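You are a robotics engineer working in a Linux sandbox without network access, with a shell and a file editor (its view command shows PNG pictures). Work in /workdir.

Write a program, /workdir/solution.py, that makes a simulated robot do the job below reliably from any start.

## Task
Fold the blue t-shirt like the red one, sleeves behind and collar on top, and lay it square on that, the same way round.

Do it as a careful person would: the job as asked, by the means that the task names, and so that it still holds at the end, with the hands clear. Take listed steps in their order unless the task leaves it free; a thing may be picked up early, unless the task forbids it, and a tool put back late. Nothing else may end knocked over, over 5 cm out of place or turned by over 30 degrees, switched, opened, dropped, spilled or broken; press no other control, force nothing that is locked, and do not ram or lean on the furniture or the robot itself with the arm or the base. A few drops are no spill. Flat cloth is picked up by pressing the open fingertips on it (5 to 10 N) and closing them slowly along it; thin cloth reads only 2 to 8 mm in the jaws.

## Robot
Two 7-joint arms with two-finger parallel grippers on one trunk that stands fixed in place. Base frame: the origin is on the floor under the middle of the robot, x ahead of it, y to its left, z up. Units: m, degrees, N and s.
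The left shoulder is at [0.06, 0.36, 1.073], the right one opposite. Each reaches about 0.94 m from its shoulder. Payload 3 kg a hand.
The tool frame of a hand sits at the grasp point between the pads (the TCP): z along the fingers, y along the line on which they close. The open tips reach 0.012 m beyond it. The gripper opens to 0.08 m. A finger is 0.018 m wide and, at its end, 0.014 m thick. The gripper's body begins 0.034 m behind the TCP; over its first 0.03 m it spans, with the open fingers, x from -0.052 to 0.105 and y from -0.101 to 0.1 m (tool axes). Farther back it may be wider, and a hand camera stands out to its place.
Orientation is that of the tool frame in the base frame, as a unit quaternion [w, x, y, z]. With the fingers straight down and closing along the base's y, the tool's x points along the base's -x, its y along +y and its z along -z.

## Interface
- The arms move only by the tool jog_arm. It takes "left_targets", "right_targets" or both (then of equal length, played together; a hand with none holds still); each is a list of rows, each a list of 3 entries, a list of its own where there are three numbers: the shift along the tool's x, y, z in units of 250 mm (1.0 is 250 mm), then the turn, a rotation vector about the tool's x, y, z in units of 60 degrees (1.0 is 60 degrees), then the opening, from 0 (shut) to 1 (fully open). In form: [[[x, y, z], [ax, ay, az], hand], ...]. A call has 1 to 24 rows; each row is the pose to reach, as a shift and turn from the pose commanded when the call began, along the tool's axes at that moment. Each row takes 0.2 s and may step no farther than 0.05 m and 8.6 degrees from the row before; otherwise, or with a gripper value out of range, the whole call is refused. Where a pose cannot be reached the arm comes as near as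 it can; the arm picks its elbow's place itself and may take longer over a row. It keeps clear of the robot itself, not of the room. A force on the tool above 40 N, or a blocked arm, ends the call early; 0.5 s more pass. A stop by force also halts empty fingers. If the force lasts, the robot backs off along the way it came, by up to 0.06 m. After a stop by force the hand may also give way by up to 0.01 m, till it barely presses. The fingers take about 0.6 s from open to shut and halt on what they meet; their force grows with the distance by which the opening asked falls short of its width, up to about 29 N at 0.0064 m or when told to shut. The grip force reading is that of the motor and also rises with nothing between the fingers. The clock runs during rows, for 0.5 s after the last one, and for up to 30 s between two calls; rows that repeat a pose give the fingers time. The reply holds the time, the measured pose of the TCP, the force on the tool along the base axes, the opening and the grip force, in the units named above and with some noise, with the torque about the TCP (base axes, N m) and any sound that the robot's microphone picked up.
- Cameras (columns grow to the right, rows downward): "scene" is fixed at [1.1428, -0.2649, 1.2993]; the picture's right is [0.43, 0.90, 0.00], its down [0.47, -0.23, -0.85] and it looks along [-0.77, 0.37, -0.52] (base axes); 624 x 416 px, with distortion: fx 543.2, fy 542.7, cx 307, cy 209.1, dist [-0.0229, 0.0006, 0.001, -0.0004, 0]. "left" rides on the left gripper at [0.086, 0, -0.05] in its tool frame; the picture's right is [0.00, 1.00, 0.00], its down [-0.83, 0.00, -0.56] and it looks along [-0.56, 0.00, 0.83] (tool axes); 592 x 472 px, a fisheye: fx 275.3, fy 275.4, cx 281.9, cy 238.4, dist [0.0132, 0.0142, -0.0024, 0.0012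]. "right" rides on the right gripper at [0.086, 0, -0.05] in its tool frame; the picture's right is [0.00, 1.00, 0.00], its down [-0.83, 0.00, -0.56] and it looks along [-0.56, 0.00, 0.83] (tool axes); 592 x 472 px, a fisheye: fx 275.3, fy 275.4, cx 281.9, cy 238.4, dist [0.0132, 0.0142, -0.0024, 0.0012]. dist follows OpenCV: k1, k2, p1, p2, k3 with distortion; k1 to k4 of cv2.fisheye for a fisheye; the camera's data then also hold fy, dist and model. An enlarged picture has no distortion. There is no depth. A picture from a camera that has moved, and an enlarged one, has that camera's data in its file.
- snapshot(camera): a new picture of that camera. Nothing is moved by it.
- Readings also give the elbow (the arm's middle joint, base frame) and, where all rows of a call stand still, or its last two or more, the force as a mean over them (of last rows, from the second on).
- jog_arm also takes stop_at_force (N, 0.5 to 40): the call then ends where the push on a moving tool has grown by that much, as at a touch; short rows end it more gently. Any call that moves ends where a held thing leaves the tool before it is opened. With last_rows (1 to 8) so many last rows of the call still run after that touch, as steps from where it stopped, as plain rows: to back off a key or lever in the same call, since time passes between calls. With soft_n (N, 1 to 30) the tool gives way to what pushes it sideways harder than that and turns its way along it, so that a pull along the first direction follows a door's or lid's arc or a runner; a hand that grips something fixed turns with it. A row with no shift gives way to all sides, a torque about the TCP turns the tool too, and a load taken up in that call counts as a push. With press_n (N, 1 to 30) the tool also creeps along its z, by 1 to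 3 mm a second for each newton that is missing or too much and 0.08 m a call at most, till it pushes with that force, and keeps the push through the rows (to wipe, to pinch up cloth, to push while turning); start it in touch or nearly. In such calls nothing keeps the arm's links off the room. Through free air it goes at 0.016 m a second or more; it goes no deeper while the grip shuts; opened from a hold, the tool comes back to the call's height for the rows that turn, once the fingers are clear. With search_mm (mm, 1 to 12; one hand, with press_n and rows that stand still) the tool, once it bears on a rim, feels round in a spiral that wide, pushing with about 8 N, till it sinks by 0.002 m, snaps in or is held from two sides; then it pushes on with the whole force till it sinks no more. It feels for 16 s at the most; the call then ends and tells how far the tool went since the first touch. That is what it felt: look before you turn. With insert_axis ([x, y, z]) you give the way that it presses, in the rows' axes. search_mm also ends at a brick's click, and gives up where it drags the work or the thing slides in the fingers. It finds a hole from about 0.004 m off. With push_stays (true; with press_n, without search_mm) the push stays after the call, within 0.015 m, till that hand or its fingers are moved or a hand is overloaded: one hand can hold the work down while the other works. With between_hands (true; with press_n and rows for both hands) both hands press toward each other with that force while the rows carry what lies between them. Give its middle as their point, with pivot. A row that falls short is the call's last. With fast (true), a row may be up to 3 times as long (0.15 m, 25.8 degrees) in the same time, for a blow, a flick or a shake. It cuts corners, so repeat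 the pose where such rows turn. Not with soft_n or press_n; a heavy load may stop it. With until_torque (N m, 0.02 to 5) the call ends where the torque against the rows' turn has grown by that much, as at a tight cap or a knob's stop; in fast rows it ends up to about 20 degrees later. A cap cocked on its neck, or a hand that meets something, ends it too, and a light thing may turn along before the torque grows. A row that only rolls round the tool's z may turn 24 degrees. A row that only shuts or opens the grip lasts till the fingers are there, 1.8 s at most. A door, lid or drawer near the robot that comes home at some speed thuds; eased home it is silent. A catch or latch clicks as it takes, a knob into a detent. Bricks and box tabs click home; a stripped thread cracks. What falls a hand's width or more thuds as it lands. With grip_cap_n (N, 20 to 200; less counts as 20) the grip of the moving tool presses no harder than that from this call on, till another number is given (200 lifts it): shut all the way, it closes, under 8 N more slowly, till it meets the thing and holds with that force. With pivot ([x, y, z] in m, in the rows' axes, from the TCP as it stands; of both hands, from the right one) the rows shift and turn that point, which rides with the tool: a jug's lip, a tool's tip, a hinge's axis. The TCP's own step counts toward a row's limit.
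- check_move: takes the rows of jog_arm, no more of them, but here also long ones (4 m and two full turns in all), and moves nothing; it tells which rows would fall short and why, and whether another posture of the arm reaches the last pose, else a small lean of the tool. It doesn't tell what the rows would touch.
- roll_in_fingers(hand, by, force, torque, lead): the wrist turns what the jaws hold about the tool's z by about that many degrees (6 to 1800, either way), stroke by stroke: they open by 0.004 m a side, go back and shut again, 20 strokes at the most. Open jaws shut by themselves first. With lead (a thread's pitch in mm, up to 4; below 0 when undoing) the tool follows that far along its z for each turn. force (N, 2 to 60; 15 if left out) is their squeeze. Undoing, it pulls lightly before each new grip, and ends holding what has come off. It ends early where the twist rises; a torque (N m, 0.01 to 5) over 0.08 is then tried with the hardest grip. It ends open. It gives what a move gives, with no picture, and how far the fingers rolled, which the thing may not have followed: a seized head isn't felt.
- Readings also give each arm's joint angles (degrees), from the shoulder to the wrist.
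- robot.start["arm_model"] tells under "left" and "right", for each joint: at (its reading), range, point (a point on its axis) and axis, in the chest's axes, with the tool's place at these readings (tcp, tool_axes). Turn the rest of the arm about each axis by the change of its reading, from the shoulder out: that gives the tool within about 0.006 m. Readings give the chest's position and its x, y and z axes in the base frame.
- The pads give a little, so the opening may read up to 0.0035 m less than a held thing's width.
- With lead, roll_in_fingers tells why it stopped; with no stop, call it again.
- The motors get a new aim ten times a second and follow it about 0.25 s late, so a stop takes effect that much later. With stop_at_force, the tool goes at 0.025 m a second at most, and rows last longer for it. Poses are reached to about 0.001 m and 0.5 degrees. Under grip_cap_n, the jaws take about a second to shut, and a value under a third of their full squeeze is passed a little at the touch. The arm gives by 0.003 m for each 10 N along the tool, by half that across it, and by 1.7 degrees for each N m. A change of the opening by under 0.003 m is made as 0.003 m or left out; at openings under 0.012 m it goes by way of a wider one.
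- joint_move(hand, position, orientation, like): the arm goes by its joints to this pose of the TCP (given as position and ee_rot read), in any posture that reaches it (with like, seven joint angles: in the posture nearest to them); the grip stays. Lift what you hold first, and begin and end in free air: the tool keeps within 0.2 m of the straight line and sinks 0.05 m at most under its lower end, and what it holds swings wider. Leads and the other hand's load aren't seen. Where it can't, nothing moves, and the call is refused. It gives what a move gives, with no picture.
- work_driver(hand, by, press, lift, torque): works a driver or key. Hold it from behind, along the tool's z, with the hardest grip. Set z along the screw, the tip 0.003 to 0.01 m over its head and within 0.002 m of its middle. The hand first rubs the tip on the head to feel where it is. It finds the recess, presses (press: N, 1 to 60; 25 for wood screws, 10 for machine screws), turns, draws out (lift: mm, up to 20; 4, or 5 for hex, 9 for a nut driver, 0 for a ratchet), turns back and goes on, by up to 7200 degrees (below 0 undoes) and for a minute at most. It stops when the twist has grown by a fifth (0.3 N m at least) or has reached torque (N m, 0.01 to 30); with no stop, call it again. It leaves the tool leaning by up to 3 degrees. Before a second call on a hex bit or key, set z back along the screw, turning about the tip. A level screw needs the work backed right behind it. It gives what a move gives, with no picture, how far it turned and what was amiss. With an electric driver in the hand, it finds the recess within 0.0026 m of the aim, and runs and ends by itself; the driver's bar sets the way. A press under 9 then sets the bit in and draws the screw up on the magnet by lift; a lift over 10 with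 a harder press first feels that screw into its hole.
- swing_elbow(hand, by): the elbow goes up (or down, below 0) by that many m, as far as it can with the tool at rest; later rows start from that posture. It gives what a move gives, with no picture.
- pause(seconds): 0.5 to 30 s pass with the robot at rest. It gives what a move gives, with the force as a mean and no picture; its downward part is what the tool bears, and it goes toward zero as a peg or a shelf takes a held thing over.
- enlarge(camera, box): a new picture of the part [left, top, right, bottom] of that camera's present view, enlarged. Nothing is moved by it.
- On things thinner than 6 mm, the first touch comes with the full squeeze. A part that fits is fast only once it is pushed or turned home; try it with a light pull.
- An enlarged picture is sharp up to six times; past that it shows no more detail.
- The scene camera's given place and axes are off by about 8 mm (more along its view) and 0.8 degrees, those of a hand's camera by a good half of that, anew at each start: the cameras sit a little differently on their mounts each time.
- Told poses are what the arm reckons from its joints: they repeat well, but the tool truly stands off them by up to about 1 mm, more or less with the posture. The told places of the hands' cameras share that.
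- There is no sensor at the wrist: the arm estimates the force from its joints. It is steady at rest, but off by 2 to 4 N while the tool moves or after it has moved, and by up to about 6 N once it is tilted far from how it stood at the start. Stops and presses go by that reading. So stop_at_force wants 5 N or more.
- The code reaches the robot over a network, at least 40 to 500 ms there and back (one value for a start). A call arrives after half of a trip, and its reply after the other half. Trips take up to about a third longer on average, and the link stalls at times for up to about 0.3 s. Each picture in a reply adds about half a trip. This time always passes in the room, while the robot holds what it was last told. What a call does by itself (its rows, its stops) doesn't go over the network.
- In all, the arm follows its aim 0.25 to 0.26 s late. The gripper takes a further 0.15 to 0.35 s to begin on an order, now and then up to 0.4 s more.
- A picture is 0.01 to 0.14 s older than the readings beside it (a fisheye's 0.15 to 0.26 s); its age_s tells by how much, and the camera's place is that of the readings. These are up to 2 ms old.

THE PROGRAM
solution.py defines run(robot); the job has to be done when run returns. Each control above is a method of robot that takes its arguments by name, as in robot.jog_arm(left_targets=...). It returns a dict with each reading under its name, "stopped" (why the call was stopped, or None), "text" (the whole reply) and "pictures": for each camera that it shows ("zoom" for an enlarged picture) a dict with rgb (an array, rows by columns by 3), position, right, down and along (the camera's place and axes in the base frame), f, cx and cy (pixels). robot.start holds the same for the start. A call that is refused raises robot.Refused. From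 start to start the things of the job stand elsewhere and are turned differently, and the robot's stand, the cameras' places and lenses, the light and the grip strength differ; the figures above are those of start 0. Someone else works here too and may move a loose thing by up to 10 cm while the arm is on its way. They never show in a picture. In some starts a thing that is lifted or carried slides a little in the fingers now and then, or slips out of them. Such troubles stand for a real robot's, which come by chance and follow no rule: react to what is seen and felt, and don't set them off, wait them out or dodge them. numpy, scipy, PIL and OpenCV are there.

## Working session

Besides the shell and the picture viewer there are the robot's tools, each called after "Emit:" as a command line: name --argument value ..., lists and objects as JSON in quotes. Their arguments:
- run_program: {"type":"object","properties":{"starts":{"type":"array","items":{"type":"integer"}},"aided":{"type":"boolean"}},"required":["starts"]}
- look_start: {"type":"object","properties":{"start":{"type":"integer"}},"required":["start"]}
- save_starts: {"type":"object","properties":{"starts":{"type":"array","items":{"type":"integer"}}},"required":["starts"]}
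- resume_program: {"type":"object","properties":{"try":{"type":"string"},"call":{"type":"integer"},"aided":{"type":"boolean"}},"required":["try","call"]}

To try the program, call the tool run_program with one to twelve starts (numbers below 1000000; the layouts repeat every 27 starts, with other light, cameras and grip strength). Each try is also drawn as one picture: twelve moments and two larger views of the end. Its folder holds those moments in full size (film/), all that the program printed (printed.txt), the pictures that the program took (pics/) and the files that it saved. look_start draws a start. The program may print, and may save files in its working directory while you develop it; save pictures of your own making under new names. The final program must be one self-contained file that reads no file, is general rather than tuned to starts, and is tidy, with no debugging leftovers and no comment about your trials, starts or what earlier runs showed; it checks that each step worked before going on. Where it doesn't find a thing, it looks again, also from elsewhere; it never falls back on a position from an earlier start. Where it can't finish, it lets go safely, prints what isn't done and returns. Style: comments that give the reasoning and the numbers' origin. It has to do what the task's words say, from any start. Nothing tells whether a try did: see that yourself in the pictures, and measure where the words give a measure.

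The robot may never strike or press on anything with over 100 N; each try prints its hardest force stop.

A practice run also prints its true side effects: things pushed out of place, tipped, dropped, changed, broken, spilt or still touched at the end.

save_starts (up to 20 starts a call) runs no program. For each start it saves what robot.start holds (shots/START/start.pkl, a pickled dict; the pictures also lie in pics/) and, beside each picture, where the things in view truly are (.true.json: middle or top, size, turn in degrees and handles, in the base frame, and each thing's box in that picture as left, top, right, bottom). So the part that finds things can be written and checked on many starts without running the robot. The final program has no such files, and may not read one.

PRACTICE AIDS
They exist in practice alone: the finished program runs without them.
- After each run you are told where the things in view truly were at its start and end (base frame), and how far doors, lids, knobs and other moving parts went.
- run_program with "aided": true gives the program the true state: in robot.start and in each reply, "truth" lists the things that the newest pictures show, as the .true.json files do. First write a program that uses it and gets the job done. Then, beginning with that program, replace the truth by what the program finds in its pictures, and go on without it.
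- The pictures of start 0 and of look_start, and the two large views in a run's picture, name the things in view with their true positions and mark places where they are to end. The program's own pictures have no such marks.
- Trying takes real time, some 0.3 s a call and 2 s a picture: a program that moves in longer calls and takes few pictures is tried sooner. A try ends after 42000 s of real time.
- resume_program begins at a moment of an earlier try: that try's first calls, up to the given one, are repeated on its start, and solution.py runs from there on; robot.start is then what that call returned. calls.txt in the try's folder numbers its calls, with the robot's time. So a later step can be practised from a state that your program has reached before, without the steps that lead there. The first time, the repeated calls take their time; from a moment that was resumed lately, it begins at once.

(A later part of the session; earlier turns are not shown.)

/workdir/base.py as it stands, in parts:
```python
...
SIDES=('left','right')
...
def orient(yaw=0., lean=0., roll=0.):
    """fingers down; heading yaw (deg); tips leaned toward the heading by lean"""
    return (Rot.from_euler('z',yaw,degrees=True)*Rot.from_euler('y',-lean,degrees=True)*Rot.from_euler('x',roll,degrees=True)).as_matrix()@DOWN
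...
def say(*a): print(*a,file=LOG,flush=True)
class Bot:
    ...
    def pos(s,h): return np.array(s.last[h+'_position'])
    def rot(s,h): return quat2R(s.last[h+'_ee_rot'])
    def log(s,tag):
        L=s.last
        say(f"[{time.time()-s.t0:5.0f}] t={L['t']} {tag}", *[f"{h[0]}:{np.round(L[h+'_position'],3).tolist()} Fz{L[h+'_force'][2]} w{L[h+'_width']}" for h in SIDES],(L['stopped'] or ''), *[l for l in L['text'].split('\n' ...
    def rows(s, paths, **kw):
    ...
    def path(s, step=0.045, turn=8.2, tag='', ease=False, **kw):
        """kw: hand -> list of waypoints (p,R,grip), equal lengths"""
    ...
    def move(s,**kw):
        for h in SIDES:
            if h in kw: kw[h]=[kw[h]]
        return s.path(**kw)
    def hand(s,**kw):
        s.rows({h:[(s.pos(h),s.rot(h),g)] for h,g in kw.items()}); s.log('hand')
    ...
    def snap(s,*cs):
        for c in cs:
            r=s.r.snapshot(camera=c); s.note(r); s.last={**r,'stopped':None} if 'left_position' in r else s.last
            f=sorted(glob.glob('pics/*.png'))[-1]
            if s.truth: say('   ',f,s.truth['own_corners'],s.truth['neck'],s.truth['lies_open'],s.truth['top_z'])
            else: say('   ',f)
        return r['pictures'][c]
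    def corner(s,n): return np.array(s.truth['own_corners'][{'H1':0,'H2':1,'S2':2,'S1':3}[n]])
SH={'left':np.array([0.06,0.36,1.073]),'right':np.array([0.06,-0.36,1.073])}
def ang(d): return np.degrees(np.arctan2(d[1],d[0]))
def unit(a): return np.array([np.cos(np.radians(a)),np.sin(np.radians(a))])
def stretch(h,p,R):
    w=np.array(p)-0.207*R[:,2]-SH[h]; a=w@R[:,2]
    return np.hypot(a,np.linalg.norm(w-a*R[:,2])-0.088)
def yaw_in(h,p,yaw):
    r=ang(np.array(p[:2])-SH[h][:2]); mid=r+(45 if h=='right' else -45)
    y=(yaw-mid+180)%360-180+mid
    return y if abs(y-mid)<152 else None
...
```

View /workdir/tmp/b.jpg

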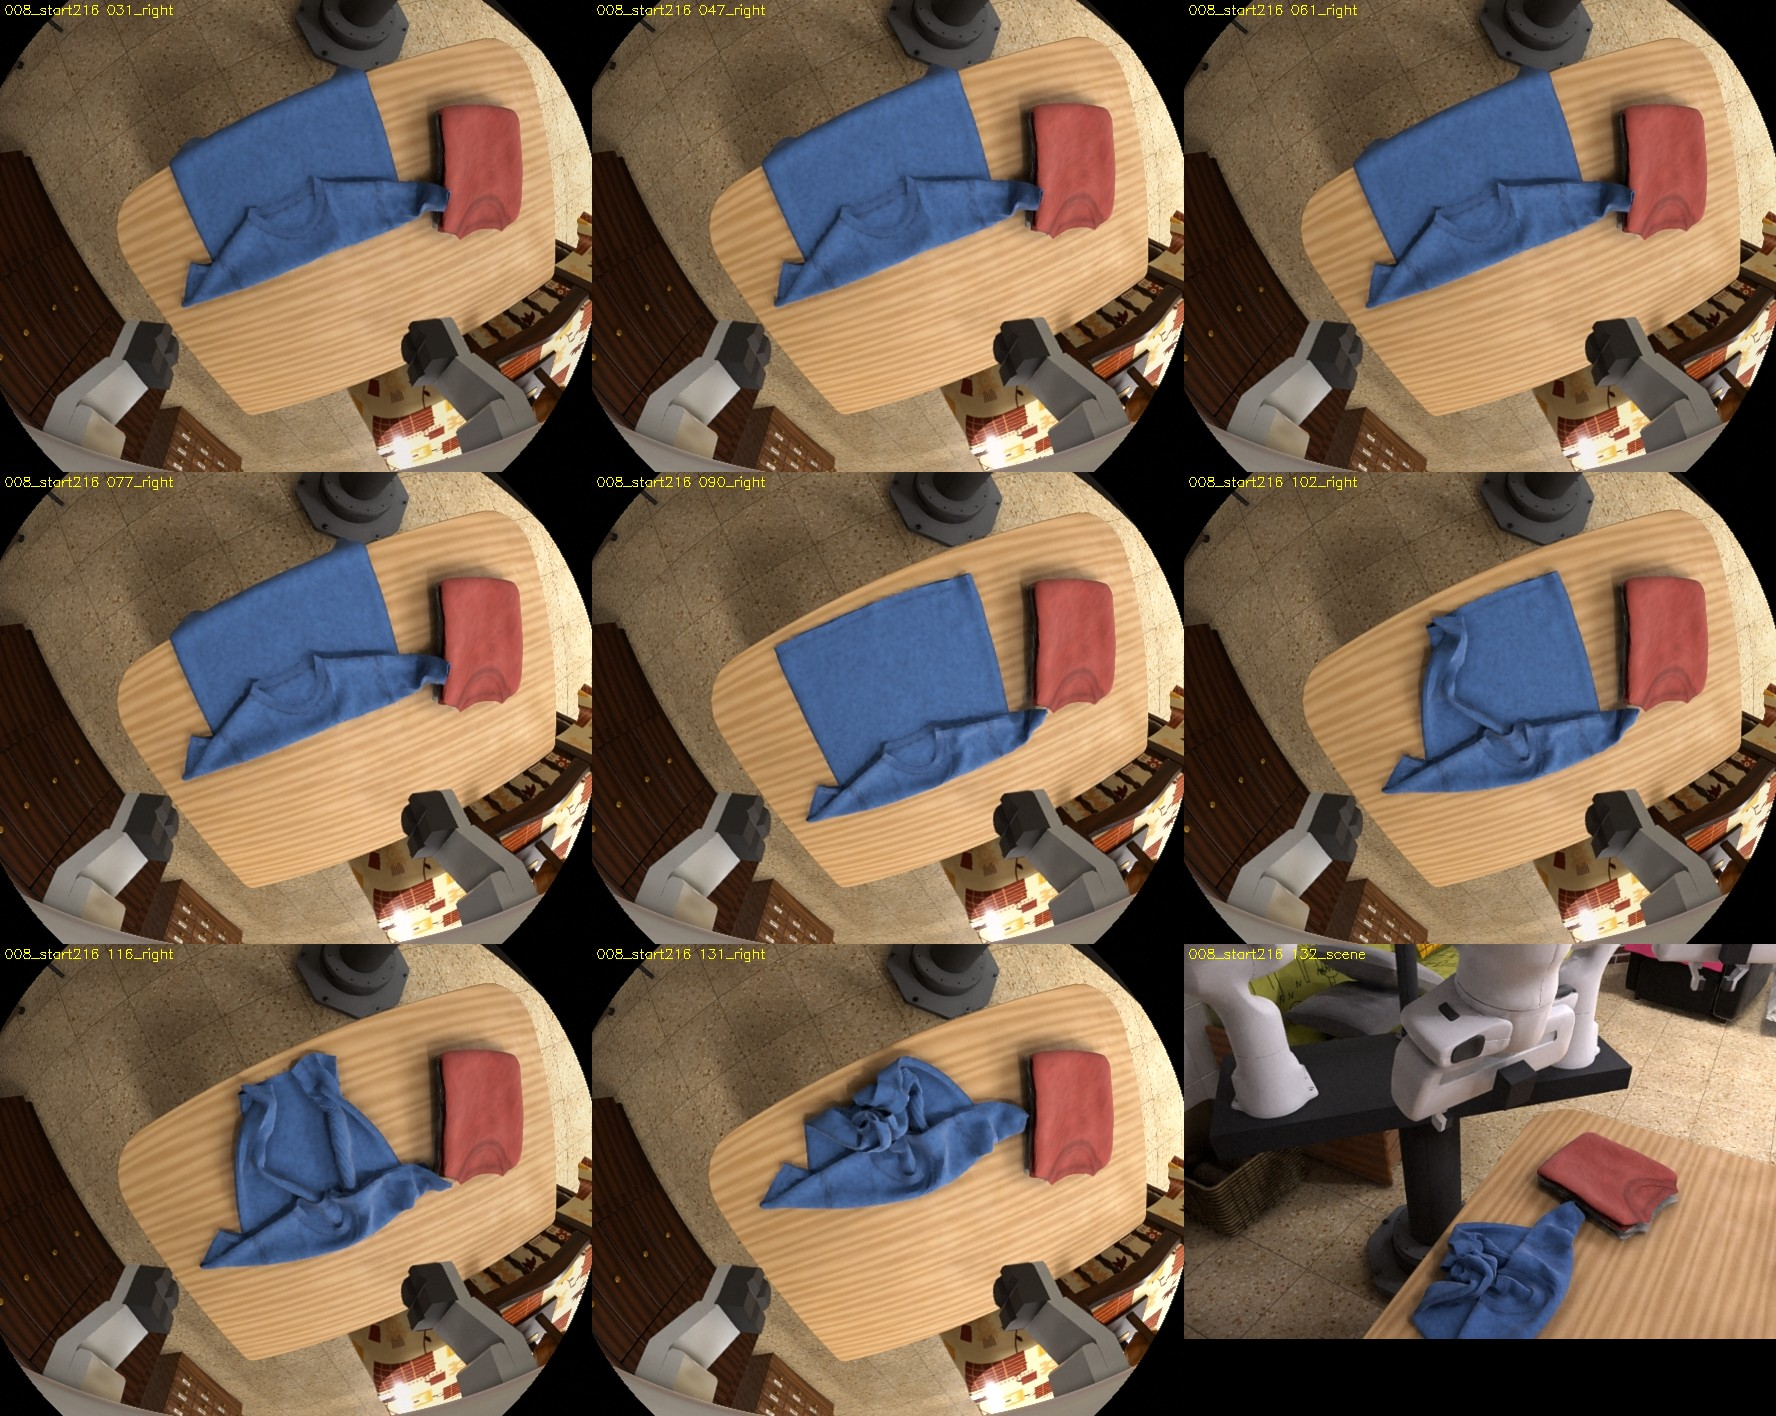

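View /workdir/tmp/a.jpg

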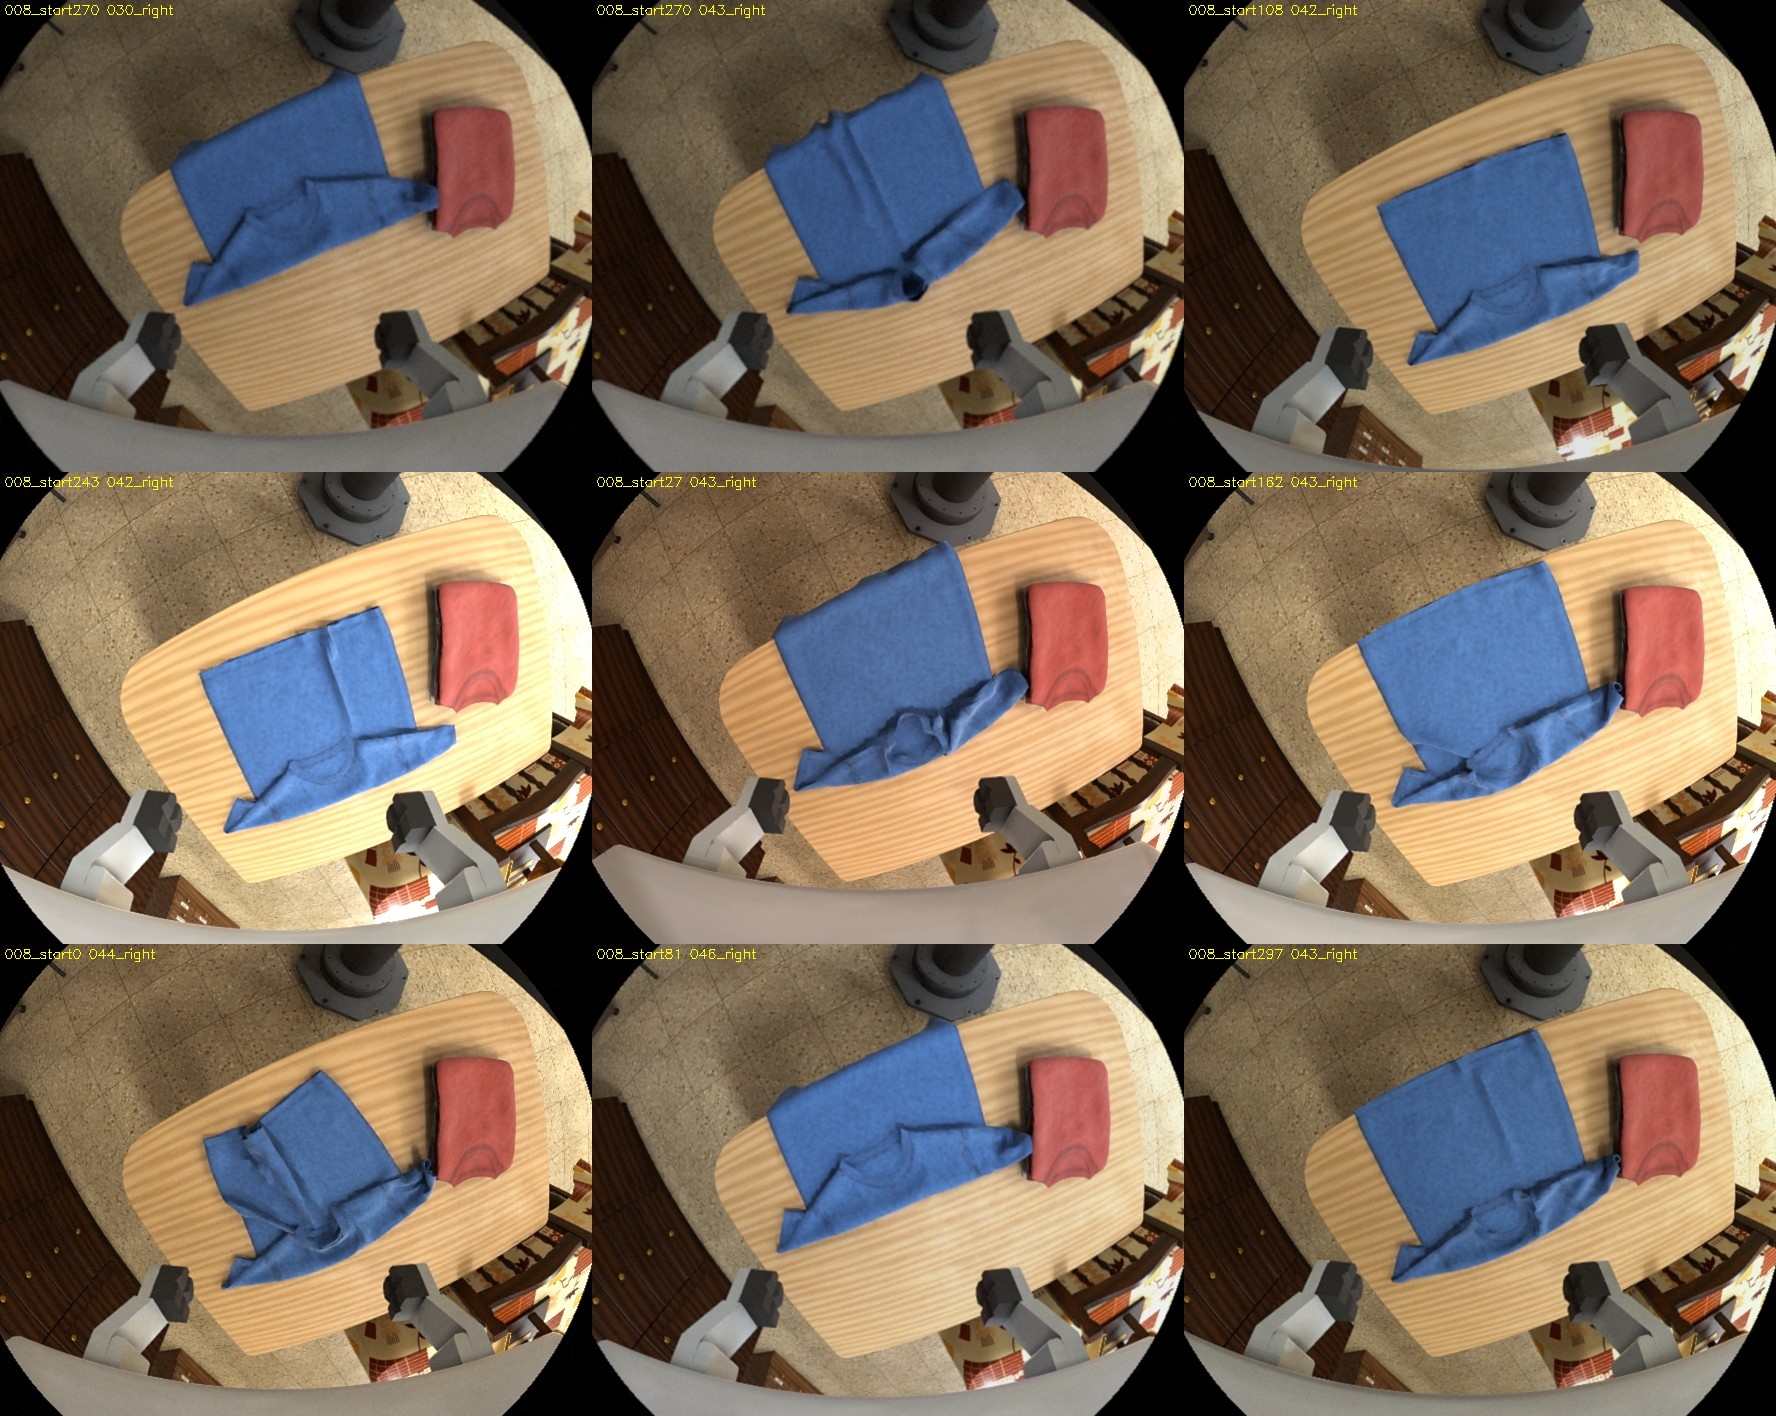

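```bash
cd /workdir; cp solution.py exp008.py; cat > solution.py <<'EOF'
import sys, os, traceback
sys.path.insert(0,'/workdir')
from base import *
Z=0.728
O=np.array([0.235,0.245]); U=unit(-45); V=unit(45)
def T(u,v,z=0): return np.array([*(O+u*U+v*V),Z+0.012+z])
def rows_to(b,h,p,R):
    p0,R0=b.pos(h),b.rot(h)
    return [[(R0.T@(p-p0)/0.25).tolist(), (Rot.from_matrix(R0.T@R).as_rotvec(degrees=True)/60).tolist(), 0.5]]
def run(robot):
    b=Bot(robot)
    for (u,v,z) in ((0.424,0.13,0.12),(0.30,0.19,0.25),(0.11,0.19,0.12),(0.55,0.13,0.12)):
      for ax in (45,20,70,90,135):
        d=np.array([*unit(ax),0]); c=T(u,v,z)
        b.move(left=(c+d*0.16,orient(ax-180,0)),right=(c-d*0.16,orient(ax,0)))
        res=[]
        for ll,lr in ((0,0),(10,10),(20,20),(0,20),(-10,20)):
            best=None
            for s in (0.24,0.22,0.2,0.18,0.17,0.16,0.15,0.14,0.12):
                r=robot.check_move(left_targets=rows_to(b,'left',c+d*s/2,orient(ax-180,ll)),right_targets=rows_to(b,'right',c-d*s/2,orient(ax,lr)))
                if 'short' in r['text']:
                    why=r['text'][r['text'].find('short'):][:60].replace('\n',' '); break
                best=s
            else: why=''
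            res.append((ll,lr,best,why[-28:]))
        say((u,v,z),ax,res)
EOF
```

```text
(no output)
```

Emit:
run_program --starts '[0]' --aided true

```text
start 0: the program ran to its end; ended at 165 s after 820 calls; force stops 0; side effects: none; picture: runs/009_start0/film.png
truly, at the start (base frame, m): blue t-shirt middle [0.666, -0.018, 0.752], its own corners (two of the hem, then the upper outer ends) [[0.659, -0.073, 0.733], [0.663, -0.012, 0.732], [0.736, -0.023, 0.731], [0.545, 0.006, 0.732]], the middle of its top edge [0.661, 0.039, 0.732], 22% lying open; folded red t-shirt middle [0.528, 0.227, 0.761], turned -61.0 degrees; folded white t-shirt middle [0.534, 0.229, 0.74], turned -62.0 degrees
truly, at the end (base frame, m): blue t-shirt middle [0.666, -0.018, 0.752], its own corners (two of the hem, then the upper outer ends) [[0.659, -0.073, 0.733], [0.663, -0.012, 0.732], [0.736, -0.023, 0.731], [0.545, 0.006, 0.732]], the middle of its top edge [0.661, 0.039, 0.732], 22% lying open; folded red t-shirt middle [0.528, 0.227, 0.761], turned -61.0 degrees; folded white t-shirt middle [0.534, 0.229, 0.74], turned -62.0 degrees
```

```bash
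cd /workdir; cut -c1-330 runs/009_start0/log.txt
```

```text
[    2] t=4.0 path  l:[0.74, 0.15, 0.859] Fz0.8 w0.0799 r:[0.513, -0.076, 0.86] Fz-0.4 w0.0799 
(0.424, 0.13, 0.12) 45 [(0, 0, 0.12, ''), (10, 10, 0.12, ''), (20, 20, 0.12, ''), (0, 20, 0.12, ''), (-10, 20, 0.12, '')]
[    9] t=12.6 path  l:[0.777, 0.092, 0.861] Fz-0.9 w0.0799 r:[0.477, -0.018, 0.86] Fz-0.1 w0.0799 
(0.424, 0.13, 0.12) 20 [(0, 0, 0.15, 'ld meet the other arm; short'), (10, 10, 0.12, ''), (20, 20, 0.12, ''), (0, 20, 0.12, ''), (-10, 20, 0.12, '')]
[   17] t=21.6 path  l:[0.681, 0.188, 0.86] Fz-1.7 w0.0799 r:[0.572, -0.113, 0.859] Fz-0.9 w0.0799 
(0.424, 0.13, 0.12) 70 [(0, 0, 0.12, ''), (10, 10, 0.12, ''), (20, 20, 0.12, ''), (0, 20, 0.12, ''), (-10, 20, 0.12, '')]
[   24] t=29.6 path  l:[0.626, 0.197, 0.86] Fz0.6 w0.0799 r:[0.627, -0.123, 0.86] Fz-0.6 w0.0799 
(0.424, 0.13, 0.12) 90 [(0, 0, 0.12, ''), (10, 10, 0.12, ''), (20, 20, 0.12, ''), (0, 20, 0.12, ''), (-10, 20, 0.12, '')]
[   31] t=38.7 path  l:[0.513, 0.15, 0.861] Fz-0.5 w0.0799 r:[0.74, -0.076, 0.861] Fz0.2 w0.0799 
(0.424, 0.13, 0.12) 135 [(0, 0, 0.12, ''), (10, 10, 0.12, ''), (20, 20, 0.12, ''), (0, 20, 0.12, ''), (-10, 20, 0.14, 'ld meet the other arm; short')]
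[   39] t=48.7 path  l:[0.695, 0.28, 0.99] Fz-1.0 w0.0799 r:[0.469, 0.055, 0.99] Fz-1.6 w0.0799 
(0.3, 0.19, 0.25) 45 [(0, 0, 0.12, ''), (10, 10, 0.12, ''), (20, 20, 0.12, ''), (0, 20, 0.12, ''), (-10, 20, 0.12, '')]
[   46] t=57.2 path  l:[0.733, 0.221, 0.99] Fz-1.9 w0.0799 r:[0.431, 0.113, 0.99] Fz-1.0 w0.0799 
(0.3, 0.19, 0.25) 20 [(0, 0, 0.16, 'ld meet the other arm; short'), (10, 10, 0.12, ''), (20, 20, 0.12, ''), (0, 20, 0.12, ''), (-10, 20, 0.12, '')]
[   53] t=65.9 path  l:[0.635, 0.318, 0.99] Fz-0.6 w0.0799 r:[0.527, 0.017, 0.99] Fz-0.2 w0.0799 
(0.3, 0.19, 0.25) 70 [(0, 0, 0.12, ''), (10, 10, 0.12, ''), (20, 20, 0.12, ''), (0, 20, 0.12, ''), (-10, 20, 0.12, '')]
[   60] t=74.1 path  l:[0.582, 0.327, 0.99] Fz0.4 w0.0799 r:[0.582, 0.007, 0.99] Fz-1.2 w0.0799 
(0.3, 0.19, 0.25) 90 [(0, 0, 0.12, ''), (10, 10, 0.12, ''), (20, 20, 0.12, ''), (0, 20, 0.12, ''), (-10, 20, 0.12, '')]
[   67] t=83.0 path  l:[0.468, 0.281, 0.99] Fz-1.5 w0.0799 r:[0.694, 0.054, 0.991] Fz0.0 w0.0799 
(0.3, 0.19, 0.25) 135 [(0, 0, 0.12, ''), (10, 10, 0.12, ''), (20, 20, 0.12, ''), (0, 20, 0.12, ''), (-10, 20, 0.12, '')]
[   75] t=93.1 path  l:[0.561, 0.414, 0.86] Fz-0.3 w0.0799 r:[0.336, 0.189, 0.86] Fz-0.6 w0.0799 
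(0.11, 0.19, 0.12) 45 [(0, 0, 0.12, ''), (10, 10, 0.12, ''), (20, 20, 0.12, ''), (0, 20, 0.12, ''), (-10, 20, 0.12, '')]
[   82] t=101.6 path  l:[0.597, 0.357, 0.86] Fz-2.2 w0.0799 r:[0.296, 0.247, 0.86] Fz-1.7 w0.0799 
(0.11, 0.19, 0.12) 20 [(0, 0, 0.18, 'ld meet the other arm; short'), (10, 10, 0.12, ''), (20, 20, 0.12, ''), (0, 20, 0.12, ''), (-10, 20, 0.12, '')]
[   90] t=110.1 path  l:[0.502, 0.452, 0.86] Fz-1.4 w0.0799 r:[0.393, 0.153, 0.861] Fz-1.4 w0.0799 
(0.11, 0.19, 0.12) 70 [(0, 0, 0.12, ''), (10, 10, 0.12, ''), (20, 20, 0.12, ''), (0, 20, 0.12, ''), (-10, 20, 0.12, '')]
[   97] t=118.3 path  l:[0.447, 0.462, 0.86] Fz1.0 w0.0799 r:[0.448, 0.142, 0.86] Fz-0.8 w0.0799 
(0.11, 0.19, 0.12) 90 [(0, 0, 0.12, ''), (10, 10, 0.12, ''), (20, 20, 0.12, ''), (0, 20, 0.12, ''), (-10, 20, 0.12, '')]
[  104] t=127.7 path  l:[0.334, 0.414, 0.86] Fz-1.2 w0.0799 r:[0.56, 0.188, 0.86] Fz-0.8 w0.0799 
(0.11, 0.19, 0.12) 135 [(0, 0, 0.2, 'ld meet the other arm; short'), (10, 10, 0.16, 'ld meet the other arm; short'), (20, 20, 0.12, ''), (0, 20, 0.16, 'ld meet the other arm; short'), (-10, 20, 0.18, 'ld meet the other arm; short')]
[  111] t=136.3 path  l:[0.813, 0.071, 0.859] Fz-0.3 w0.0799 r:[0.602, -0.166, 0.86] Fz0.3 w0.0799  left hand out of reach, approached as far as the arm can: row 14 (row 14: the arm is stretched; short by 0.018 m and 3.0 degrees)
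(0.55, 0.13, 0.12) 45 [(0, 0, 0.17, 'ld meet the other arm; short'), (10, 10, None, 'stretched; short by 0.038 m '), (20, 20, None, 'its end (1 is at the shoulde'), (0, 20, 0.12, ''), (-10, 20, 0.16, 'ld meet the other arm; short')]
[  115] t=141.1 path  l:[0.812, 0.07, 0.859] Fz-1.3 w0.0799 r:[0.592, -0.15, 0.86] Fz-1.5 w0.0799  left hand out of reach, approached as far as the arm can: row 1 (row 1: the arm is stretched; short by 0.021 m and 6.0 degrees)
(0.55, 0.13, 0.12) 20 [(0, 0, None, 'stretched; short by 0.08 m a'), (10, 10, None, 'stretched; short by 0.081 m '), (20, 20, None, 'its end (1 is at the shoulde'), (0, 20, None, 'stretched; short by 0.08 m a'), (-10, 20, None, 'its end (1 is at the shoulde')]
[  117] t=143.4 path  l:[0.77, 0.099, 0.86] Fz-0.9 w0.0799 r:[0.661, -0.202, 0.86] Fz-1.1 w0.0799 
(0.55, 0.13, 0.12) 70 [(0, 0, 0.17, 'ld meet the other arm; short'), (10, 10, 0.12, ''), (20, 20, 0.12, ''), (0, 20, 0.14, 'ld meet the other arm; short'), (-10, 20, 0.17, 'ld meet the other arm; short')]
[  124] t=150.8 path  l:[0.717, 0.109, 0.86] Fz-1.6 w0.0799 r:[0.716, -0.213, 0.86] Fz-1.1 w0.0799 
(0.55, 0.13, 0.12) 90 [(0, 0, 0.2, 'ld meet the other arm; short'), (10, 10, 0.14, 'ld meet the other arm; short'), (20, 20, 0.12, ''), (0, 20, 0.12, ''), (-10, 20, 0.16, 'ld meet the other arm; short')]
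[  131] t=158.7 path  l:[0.602, 0.061, 0.861] Fz-1.5 w0.0799 r:[0.829, -0.166, 0.86] Fz0.5 w0.0799 
(0.55, 0.13, 0.12) 135 [(0, 0, 0.18, 'ld meet the other arm; short'), (10, 10, 0.12, ''), (20, 20, 0.12, ''), (0, 20, 0.12, ''), (-10, 20, 0.16, 'ld meet the other arm; short')]
```

```bash
cd /workdir; cat > ex.py <<'EOF'
import sys, os, traceback
sys.path.insert(0,'/workdir')
from base import *
Z=0.728
O=np.array([0.235,0.245]); U=unit(-45); V=unit(45)
def T(u,v,z=0): return np.array([*(O+u*U+v*V),Z+0.012+z])
def uv(p): return np.array([(p[:2]-O)@U,(p[:2]-O)@V])
def P3(xy,z): return np.array([xy[0],xy[1],z])
PARK={'left':([0.5,0.40,1.1],-20),'right':([0.55,-0.4,1.1],20)}
def cur_yaw(b,h):
    R=b.rot(h); y=ang(R[:2,1])-90
    r=ang(b.pos(h)[:2]-SH[h][:2]); mid=r+(45 if h=='right' else -45)
    return (y-mid+180)%360-180+mid
def pose(h,a,lean,tilt):
    yaw=a-180 if h=='left' else a
    t=np.radians(a-90)
    return Rot.from_rotvec(np.radians(tilt)*np.array([np.sin(t),-np.cos(t),0])).as_matrix()@orient(yaw,lean)
def fit(h,p,a,lean=0,tilt=0,free_tilt=True):
    if stretch(h,p,pose(h,a,lean,tilt))<0.703: return pose(h,a,lean,tilt)
    best=None
    for l in range(-30,16,5):
        for t in (range(-55,56,5) if free_tilt else [tilt]):
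            R=pose(h,a,l,t); c=max(0,stretch(h,p,R)-0.703)*5000+np.hypot(l-lean,t-tilt)
            if best is None or c<best[0]: best=(c,R)
    return best[1]
def pair(c,a,s,lean=(0,0),tilt=0,g=None,free_tilt=True):
    d=np.array([*unit(a),0])*s/2
    return {h:(c+sg*d,fit(h,c+sg*d,a,l,tilt,free_tilt),g) for h,sg,l in (('left',1,lean[0]),('right',-1,lean[1]))}
def both(b,Ws,**kw): return b.path(left=[w['left'] for w in Ws],right=[w['right'] for w in Ws],**kw)
def goto(b,**tg):
    """tg: hand -> (p,yaw,R,g), turning the allowed way round"""
    W={}
    for h,(p,yaw,R,g) in tg.items():
        y0=cur_yaw(b,h); p0=b.pos(h); p=np.array(p); y=yaw_in(h,p,yaw); y=yaw if y is None else y
        W[h]=[((p0+p)/2,orient((y0+y)/2,0),g),(p,R,g)]
    b.path(**W,fast=True,step=0.08,turn=22)
def look(b,p=(0.62,0.02,1.05),yaw=-45,h='left'):
    o='left' if h=='right' else 'right'
    goto(b,**{h:(p,yaw,orient(yaw,-15),1),o:(np.array([0.6,-0.35,1.0]),135,orient(135),1)}); b.snap(h,'scene')
    say('   UV',{n:uv(b.corner(n)).round(3).tolist() for n in ('H1','H2','S1','S2')},uv(np.array(b.truth['neck'])).round(3))
def pinch2(b,W,g,n=6,th=0.004,zs=Z):
    b.path(**{h:[(P3(w[0],zs+0.012+th+0.008),w[1],g)] for h,w in W.items()})
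    b.rows({h:[(P3(w[0],zs+0.012+th+0.001),w[1],g)]*2 for h,w in W.items()},press_n=n); b.log('press')
    b.rows({h:[(b.pos(h),w[1],g*f) for f in (0.5,0)] for h,w in W.items()},press_n=n); b.log('pinch')
def airgrab(b,h,name,up=0.014):
    sg=1 if h=='left' else -1
    R=orient(-90*sg,88)
    c=b.corner(name)
    b.move(**{h:(c+[0,sg*0.13,up],R,1)})
    b.snap(h); c=b.corner(name)
    b.move(**{h:(c+[0,sg*0.0,up],R,1)},step=0.03)
    b.snap(h)
    b.hand(**{h:0})
def guarded(f):
    def run(robot):
        try: f(robot)
        except Exception: say(traceback.format_exc())
    return run
EOF
cat > solution.py <<'EOF'
import sys
sys.path.insert(0,'/workdir')
from ex import *
@guarded
def run(robot):
    b=Bot(robot)
    k=int(os.getcwd().split('start')[-1])//27
    red=[t for t in robot.start['truth'] if 'red' in t['name']][0]; say(red)
    pc=np.array([0.528,0.227]); pa=29; top=0.772
    p=np.array([0.552,0.0]); yaw=-10
    b.path(right=[([0.5,-0.32,1.1],orient(90,0)),([0.47,-0.30,1.05],orient(90,88))],left=[([*p,0.9],orient(yaw/2)),([*p,0.85],orient(yaw),0.6)])
    pinch2(b,{'left':(p,orient(yaw))},0.6)
    b.path(left=[([*p,1.05],orient(-45)),([0.46,0.08,1.45],orient(-90))],ease=True)
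    b.snap('right')
    airgrab(b,'right','S2')
    w=0.444; uc=0.535
    W=pair(T(uc,-0.06,0.42),135,w)
    b.path(right=[([0.6,-0.18,1.08],orient(110,45)),W['right']],left=[([0.44,0.04,1.33],orient(-70,0)),W['left']],ease=True)
    b.snap('scene')
    B=[pair(T(uc,-0.08,0.17),135,w),pair(T(uc,-0.06,0.13),135,w),pair(T(uc,0.05,0.08),135,w,tilt=15),pair(T(uc,0.18,0.06),135,w,tilt=25),pair(T(uc,0.18,0.035),135,w,tilt=25)]
    for x in B[2:]: x['left']=(x['left'][0]+[0,0,0.035],orient(-45))
    both(b,B); b.snap('scene')
    b.hand(left=0.5,right=0.5)
    b.move(left=(b.pos('left')+[0,0,0.1],),right=(b.pos('right')+[-0.03,0,0.1],))
    look(b)
    # mid-line hold
    um=(uv(b.corner('H1'))[0]+uv(b.corner('H2'))[0])/2
    s=[0.28,0.26][k%2]; g=[0.4,0.55][(k//2)%2]; vm=0.18-[0.10,0.11,0.09][k%3]
    W=pair(T(um,vm,0.08),135,s,lean=(-10,0),free_tilt=False)
    goto(b,**{h:(W[h][0],135 if h=='right' else -45,W[h][1],g) for h in SIDES})
    pinch2(b,W,g)
    uc=0.51; v0=0.025
    both(b,[pair(T(um,vm,0.1),135,s),pair(T(uc,0.15,0.26),135,s+0.004,tilt=20),pair(T(uc,0.27,0.25),135,s+0.004,tilt=40)],ease=True); b.snap('scene')
    tl=[30,50][(k//4)%2]
    both(b,[pair(T(uc,0.26,0.21),135,s+0.004,tilt=40),pair(T(uc,0.10,0.075),135,s+0.004,tilt=tl),pair(T(uc,v0+0.005,0.012),135,s+0.004,lean=(-8,0),tilt=tl)],step=0.03); b.snap('scene')
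    b.hand(left=0.3,right=0.3)
    b.path(**{h:[(b.pos(h)-b.rot(h)[:,2]*0.05,),(b.pos(h)-b.rot(h)[:,2]*0.05+[0,0,0.07],)] for h in SIDES})
    look(b)
    # line hold
    ul=uc-0.094; s=0.165; g=[0.5,0.75,0.62][(k//2)%3]; n=[6,9][(k//6)%2]
    W=pair(T(ul,v0+0.018+s/2,0.08),45,s,lean=(5,10),free_tilt=False)
    goto(b,**{h:(W[h][0]+[0,0,0.03]+np.array([*V,0])*(0.03 if h=='left' else -0.03),45 if h=='right' else -135,W[h][1],g) for h in SIDES})
    both(b,[W]); b.snap('left')
    pinch2(b,W,g,n,th=0.008)
    A=unit(pa); L=unit(pa+90); c=pc+A*(-0.1145+0.018+s/2)
    def Q(x,z,tilt): return pair(P3(c+L*x,top+z),pa,s+0.003,lean=(10,10),tilt=tilt)
    both(b,[pair(T(ul,v0+0.018+s/2,0.12),45,s,lean=(10,10)),pair(T(ul,v0+0.1,0.38),40,s+0.003,lean=(10,10)),Q(0.05,0.37,0)],ease=True)
    b.snap('scene')
    x2=[-0.10,-0.085][(k//3)%2]; tl=[25,45][k%2]
    both(b,[Q(0.05,0.335,0),Q(-0.04,0.25,0),Q(x2,0.19,0)],step=0.03); b.snap('scene')
    both(b,[Q(-0.07,0.155,10),Q(0.02,0.075,tl),Q(0.088,0.024,tl)],step=0.03); b.snap('scene')
    b.hand(left=0.35,right=0.35)
    b.path(**{h:[(b.pos(h)-b.rot(h)[:,2]*0.05,),(b.pos(h)-b.rot(h)[:,2]*0.05+[0,0,0.07],)] for h in SIDES})
    look(b,(0.53,0.23,1.02),-60)
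EOF
```

```text
(no output)
```

Emit:
run_program --starts '[0,27,54,81,108,135,162,189,216,243,270,297]' --aided true

```text
start 0: the program ran to its end; ended at 96 s after 50 calls; force stops 0; side effects: none; picture: runs/010_start0/film.png
truly, at the start (base frame, m): blue t-shirt middle [0.666, -0.018, 0.752], its own corners (two of the hem, then the upper outer ends) [[0.659, -0.073, 0.733], [0.663, -0.012, 0.732], [0.736, -0.023, 0.731], [0.545, 0.006, 0.732]], the middle of its top edge [0.661, 0.039, 0.732], 22% lying open; folded red t-shirt middle [0.528, 0.227, 0.761], turned -61.0 degrees; folded white t-shirt middle [0.534, 0.229, 0.74], turned -62.0 degrees
truly, at the end (base frame, m): blue t-shirt middle [0.481, 0.192, 0.779], its own corners (two of the hem, then the upper outer ends) [[0.413, 0.17, 0.761], [0.386, 0.165, 0.732], [0.532, 0.25, 0.773], [0.547, 0.188, 0.787]], the middle of its top edge [0.601, 0.289, 0.773], 32% lying open; folded red t-shirt middle [0.528, 0.227, 0.761], turned -61.0 degrees; folded white t-shirt middle [0.534, 0.229, 0.74], turned -62.0 degrees

start 27: the program ran to its end; ended at 88 s after 50 calls; force stops 0; side effects: none; picture: runs/010_start27/film.png
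truly, at the start (base frame, m): blue t-shirt middle [0.666, -0.018, 0.752], its own corners (two of the hem, then the upper outer ends) [[0.659, -0.073, 0.733], [0.663, -0.012, 0.732], [0.736, -0.023, 0.731], [0.545, 0.006, 0.732]], the middle of its top edge [0.661, 0.039, 0.732], 22% lying open; folded red t-shirt middle [0.528, 0.227, 0.761], turned -61.0 degrees; folded white t-shirt middle [0.534, 0.229, 0.74], turned -62.0 degrees
truly, at the end (base frame, m): blue t-shirt middle [0.519, 0.223, 0.786], its own corners (two of the hem, then the upper outer ends) [[0.598, 0.293, 0.773], [0.592, 0.267, 0.773], [0.524, 0.254, 0.772], [0.559, 0.19, 0.79]], the middle of its top edge [0.613, 0.282, 0.777], 27% lying open; folded red t-shirt middle [0.528, 0.227, 0.761], turned -61.0 degrees; folded white t-shirt middle [0.534, 0.229, 0.74], turned -62.0 degrees

start 54: the program ran to its end; ended at 98 s after 50 calls; force stops 0; side effects: none; picture: runs/010_start54/film.png
truly, at the start (base frame, m): blue t-shirt middle [0.666, -0.018, 0.752], its own corners (two of the hem, then the upper outer ends) [[0.659, -0.073, 0.733], [0.663, -0.012, 0.732], [0.736, -0.023, 0.731], [0.545, 0.006, 0.732]], the middle of its top edge [0.661, 0.039, 0.732], 22% lying open; folded red t-shirt middle [0.528, 0.227, 0.761], turned -61.0 degrees; folded white t-shirt middle [0.534, 0.229, 0.74], turned -62.0 degrees
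truly, at the end (base frame, m): blue t-shirt middle [0.472, 0.198, 0.798], its own corners (two of the hem, then the upper outer ends) [[0.457, 0.181, 0.791], [0.502, 0.159, 0.773], [0.428, 0.227, 0.772], [0.454, 0.166, 0.795]], the middle of its top edge [0.555, 0.18, 0.808], 17% lying open; folded red t-shirt middle [0.528, 0.227, 0.761], turned -61.0 degrees; folded white t-shirt middle [0.534, 0.229, 0.74], turned -62.0 degrees

start 81: the program ran to its end; ended at 91 s after 50 calls; force stops 0; side effects: none; picture: runs/010_start81/film.png
truly, at the start (base frame, m): blue t-shirt middle [0.666, -0.018, 0.752], its own corners (two of the hem, then the upper outer ends) [[0.659, -0.073, 0.733], [0.663, -0.012, 0.732], [0.736, -0.023, 0.731], [0.545, 0.006, 0.732]], the middle of its top edge [0.661, 0.039, 0.732], 22% lying open; folded red t-shirt middle [0.528, 0.227, 0.761], turned -61.0 degrees; folded white t-shirt middle [0.534, 0.229, 0.74], turned -62.0 degrees
truly, at the end (base frame, m): blue t-shirt middle [0.512, 0.229, 0.785], its own corners (two of the hem, then the upper outer ends) [[0.591, 0.303, 0.773], [0.603, 0.27, 0.773], [0.524, 0.24, 0.773], [0.551, 0.222, 0.789]], the middle of its top edge [0.608, 0.277, 0.782], 27% lying open; folded red t-shirt middle [0.528, 0.227, 0.761], turned -61.0 degrees; folded white t-shirt middle [0.534, 0.229, 0.74], turned -62.0 degrees

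start 108: the program ran to its end; ended at 63 s after 38 calls; force stops 0; side effects: none; picture: runs/010_start108/film.png
truly, at the start (base frame, m): blue t-shirt middle [0.666, -0.018, 0.752], its own corners (two of the hem, then the upper outer ends) [[0.659, -0.073, 0.733], [0.663, -0.012, 0.732], [0.736, -0.023, 0.731], [0.545, 0.006, 0.732]], the middle of its top edge [0.661, 0.039, 0.732], 22% lying open; folded red t-shirt middle [0.528, 0.227, 0.761], turned -61.0 degrees; folded white t-shirt middle [0.534, 0.229, 0.74], turned -62.0 degrees
truly, at the end (base frame, m): blue t-shirt middle [0.69, -0.019, 0.738], its own corners (two of the hem, then the upper outer ends) [[0.652, 0.152, 0.732], [0.853, -0.072, 0.741], [0.814, -0.126, 0.731], [0.6, 0.132, 0.731]], the middle of its top edge [0.769, 0.065, 0.732], 51% lying open; folded red t-shirt middle [0.528, 0.227, 0.761], turned -61.0 degrees; folded white t-shirt middle [0.534, 0.229, 0.74], turned -62.0 degrees

start 135: the program ran to its end; ended at 41 s after 23 calls; force stops 0; side effects: none; picture: runs/010_start135/film.png
truly, at the start (base frame, m): blue t-shirt middle [0.666, -0.018, 0.752], its own corners (two of the hem, then the upper outer ends) [[0.659, -0.073, 0.733], [0.663, -0.012, 0.732], [0.736, -0.023, 0.731], [0.545, 0.006, 0.732]], the middle of its top edge [0.661, 0.039, 0.732], 22% lying open; folded red t-shirt middle [0.528, 0.227, 0.761], turned -61.0 degrees; folded white t-shirt middle [0.534, 0.229, 0.74], turned -62.0 degrees
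truly, at the end (base frame, m): blue t-shirt middle [0.677, -0.076, 0.721], its own corners (two of the hem, then the upper outer ends) [[0.488, -0.061, 0.619], [0.692, -0.265, 0.612], [0.896, -0.189, 0.741], [0.576, 0.147, 0.762]], the middle of its top edge [0.686, -0.058, 0.732], 56% lying open; folded red t-shirt middle [0.528, 0.227, 0.761], turned -61.0 degrees; folded white t-shirt middle [0.534, 0.229, 0.74], turned -62.0 degrees

start 162: the program ran to its end; ended at 84 s after 50 calls; force stops 0; side effects: none; picture: runs/010_start162/film.png
truly, at the start (base frame, m): blue t-shirt middle [0.666, -0.018, 0.752], its own corners (two of the hem, then the upper outer ends) [[0.659, -0.073, 0.733], [0.663, -0.012, 0.732], [0.736, -0.023, 0.731], [0.545, 0.006, 0.732]], the middle of its top edge [0.661, 0.039, 0.732], 22% lying open; folded red t-shirt middle [0.528, 0.227, 0.761], turned -61.0 degrees; folded white t-shirt middle [0.534, 0.229, 0.74], turned -62.0 degrees
truly, at the end (base frame, m): blue t-shirt middle [0.517, 0.223, 0.784], its own corners (two of the hem, then the upper outer ends) [[0.583, 0.295, 0.773], [0.596, 0.226, 0.774], [0.555, 0.244, 0.772], [0.557, 0.184, 0.793]], the middle of its top edge [0.608, 0.306, 0.773], 30% lying open; folded red t-shirt middle [0.528, 0.227, 0.761], turned -61.0 degrees; folded white t-shirt middle [0.534, 0.229, 0.74], turned -62.0 degrees

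start 189: the program ran to its end; ended at 37 s after 23 calls; force stops 0; side effects: none; picture: runs/010_start189/film.png
truly, at the start (base frame, m): blue t-shirt middle [0.666, -0.018, 0.752], its own corners (two of the hem, then the upper outer ends) [[0.659, -0.073, 0.733], [0.663, -0.012, 0.732], [0.736, -0.023, 0.731], [0.545, 0.006, 0.732]], the middle of its top edge [0.661, 0.039, 0.732], 22% lying open; folded red t-shirt middle [0.528, 0.227, 0.761], turned -61.0 degrees; folded white t-shirt middle [0.534, 0.229, 0.74], turned -62.0 degrees
truly, at the end (base frame, m): blue t-shirt middle [0.678, -0.08, 0.72], its own corners (two of the hem, then the upper outer ends) [[0.493, -0.067, 0.61], [0.702, -0.27, 0.616], [0.911, -0.181, 0.731], [0.571, 0.147, 0.749]], the middle of its top edge [0.682, -0.065, 0.732], 56% lying open; folded red t-shirt middle [0.528, 0.227, 0.761], turned -61.0 degrees; folded white t-shirt middle [0.534, 0.229, 0.74], turned -62.0 degrees

start 216: the program ran to its end; ended at 105 s after 50 calls; force stops 0; side effects: none; picture: runs/010_start216/film.png
truly, at the start (base frame, m): blue t-shirt middle [0.666, -0.018, 0.752], its own corners (two of the hem, then the upper outer ends) [[0.659, -0.073, 0.733], [0.663, -0.012, 0.732], [0.736, -0.023, 0.731], [0.545, 0.006, 0.732]], the middle of its top edge [0.661, 0.039, 0.732], 22% lying open; folded red t-shirt middle [0.528, 0.227, 0.761], turned -61.0 degrees; folded white t-shirt middle [0.534, 0.229, 0.74], turned -62.0 degrees
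truly, at the end (base frame, m): blue t-shirt middle [0.513, 0.23, 0.783], its own corners (two of the hem, then the upper outer ends) [[0.601, 0.323, 0.776], [0.588, 0.247, 0.773], [0.539, 0.231, 0.772], [0.546, 0.181, 0.788]], the middle of its top edge [0.596, 0.311, 0.781], 29% lying open; folded red t-shirt middle [0.528, 0.227, 0.761], turned -61.0 degrees; folded white t-shirt middle [0.534, 0.229, 0.74], turned -62.0 degrees

start 243: the program ran to its end; ended at 101 s after 50 calls; force stops 0; side effects: none; picture: runs/010_start243/film.png
truly, at the start (base frame, m): blue t-shirt middle [0.666, -0.018, 0.752], its own corners (two of the hem, then the upper outer ends) [[0.659, -0.073, 0.733], [0.663, -0.012, 0.732], [0.736, -0.023, 0.731], [0.545, 0.006, 0.732]], the middle of its top edge [0.661, 0.039, 0.732], 22% lying open; folded red t-shirt middle [0.528, 0.227, 0.761], turned -61.0 degrees; folded white t-shirt middle [0.534, 0.229, 0.74], turned -62.0 degrees
truly, at the end (base frame, m): blue t-shirt middle [0.514, 0.225, 0.785], its own corners (two of the hem, then the upper outer ends) [[0.604, 0.319, 0.775], [0.601, 0.245, 0.773], [0.535, 0.25, 0.772], [0.543, 0.197, 0.785]], the middle of its top edge [0.591, 0.3, 0.78], 28% lying open; folded red t-shirt middle [0.528, 0.227, 0.761], turned -61.0 degrees; folded white t-shirt middle [0.534, 0.229, 0.74], turned -62.0 degrees

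start 270: the program ran to its end; ended at 84 s after 50 calls; force stops 0; side effects: none; picture: runs/010_start270/film.png
truly, at the start (base frame, m): blue t-shirt middle [0.666, -0.018, 0.752], its own corners (two of the hem, then the upper outer ends) [[0.659, -0.073, 0.733], [0.663, -0.012, 0.732], [0.736, -0.023, 0.731], [0.545, 0.006, 0.732]], the middle of its top edge [0.661, 0.039, 0.732], 22% lying open; folded red t-shirt middle [0.528, 0.227, 0.761], turned -61.0 degrees; folded white t-shirt middle [0.534, 0.229, 0.74], turned -62.0 degrees
truly, at the end (base frame, m): blue t-shirt middle [0.516, 0.226, 0.787], its own corners (two of the hem, then the upper outer ends) [[0.58, 0.296, 0.775], [0.559, 0.263, 0.785], [0.542, 0.248, 0.772], [0.563, 0.215, 0.789]], the middle of its top edge [0.62, 0.286, 0.773], 28% lying open; folded red t-shirt middle [0.528, 0.227, 0.761], turned -61.0 degrees; folded white t-shirt middle [0.534, 0.229, 0.74], turned -62.0 degrees

start 297: the program ran to its end; ended at 88 s after 50 calls; force stops 0; side effects: none; picture: runs/010_start297/film.png
truly, at the start (base frame, m): blue t-shirt middle [0.666, -0.018, 0.752], its own corners (two of the hem, then the upper outer ends) [[0.659, -0.073, 0.733], [0.663, -0.012, 0.732], [0.736, -0.023, 0.731], [0.545, 0.006, 0.732]], the middle of its top edge [0.661, 0.039, 0.732], 22% lying open; folded red t-shirt middle [0.528, 0.227, 0.761], turned -61.0 degrees; folded white t-shirt middle [0.534, 0.229, 0.74], turned -62.0 degrees
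truly, at the end (base frame, m): blue t-shirt middle [0.51, 0.227, 0.788], its own corners (two of the hem, then the upper outer ends) [[0.601, 0.3, 0.773], [0.6, 0.258, 0.773], [0.527, 0.235, 0.773], [0.541, 0.217, 0.796]], the middle of its top edge [0.602, 0.277, 0.787], 25% lying open; folded red t-shirt middle [0.528, 0.227, 0.761], turned -61.0 degrees; folded white t-shirt middle [0.534, 0.229, 0.74], turned -62.0 degrees
```

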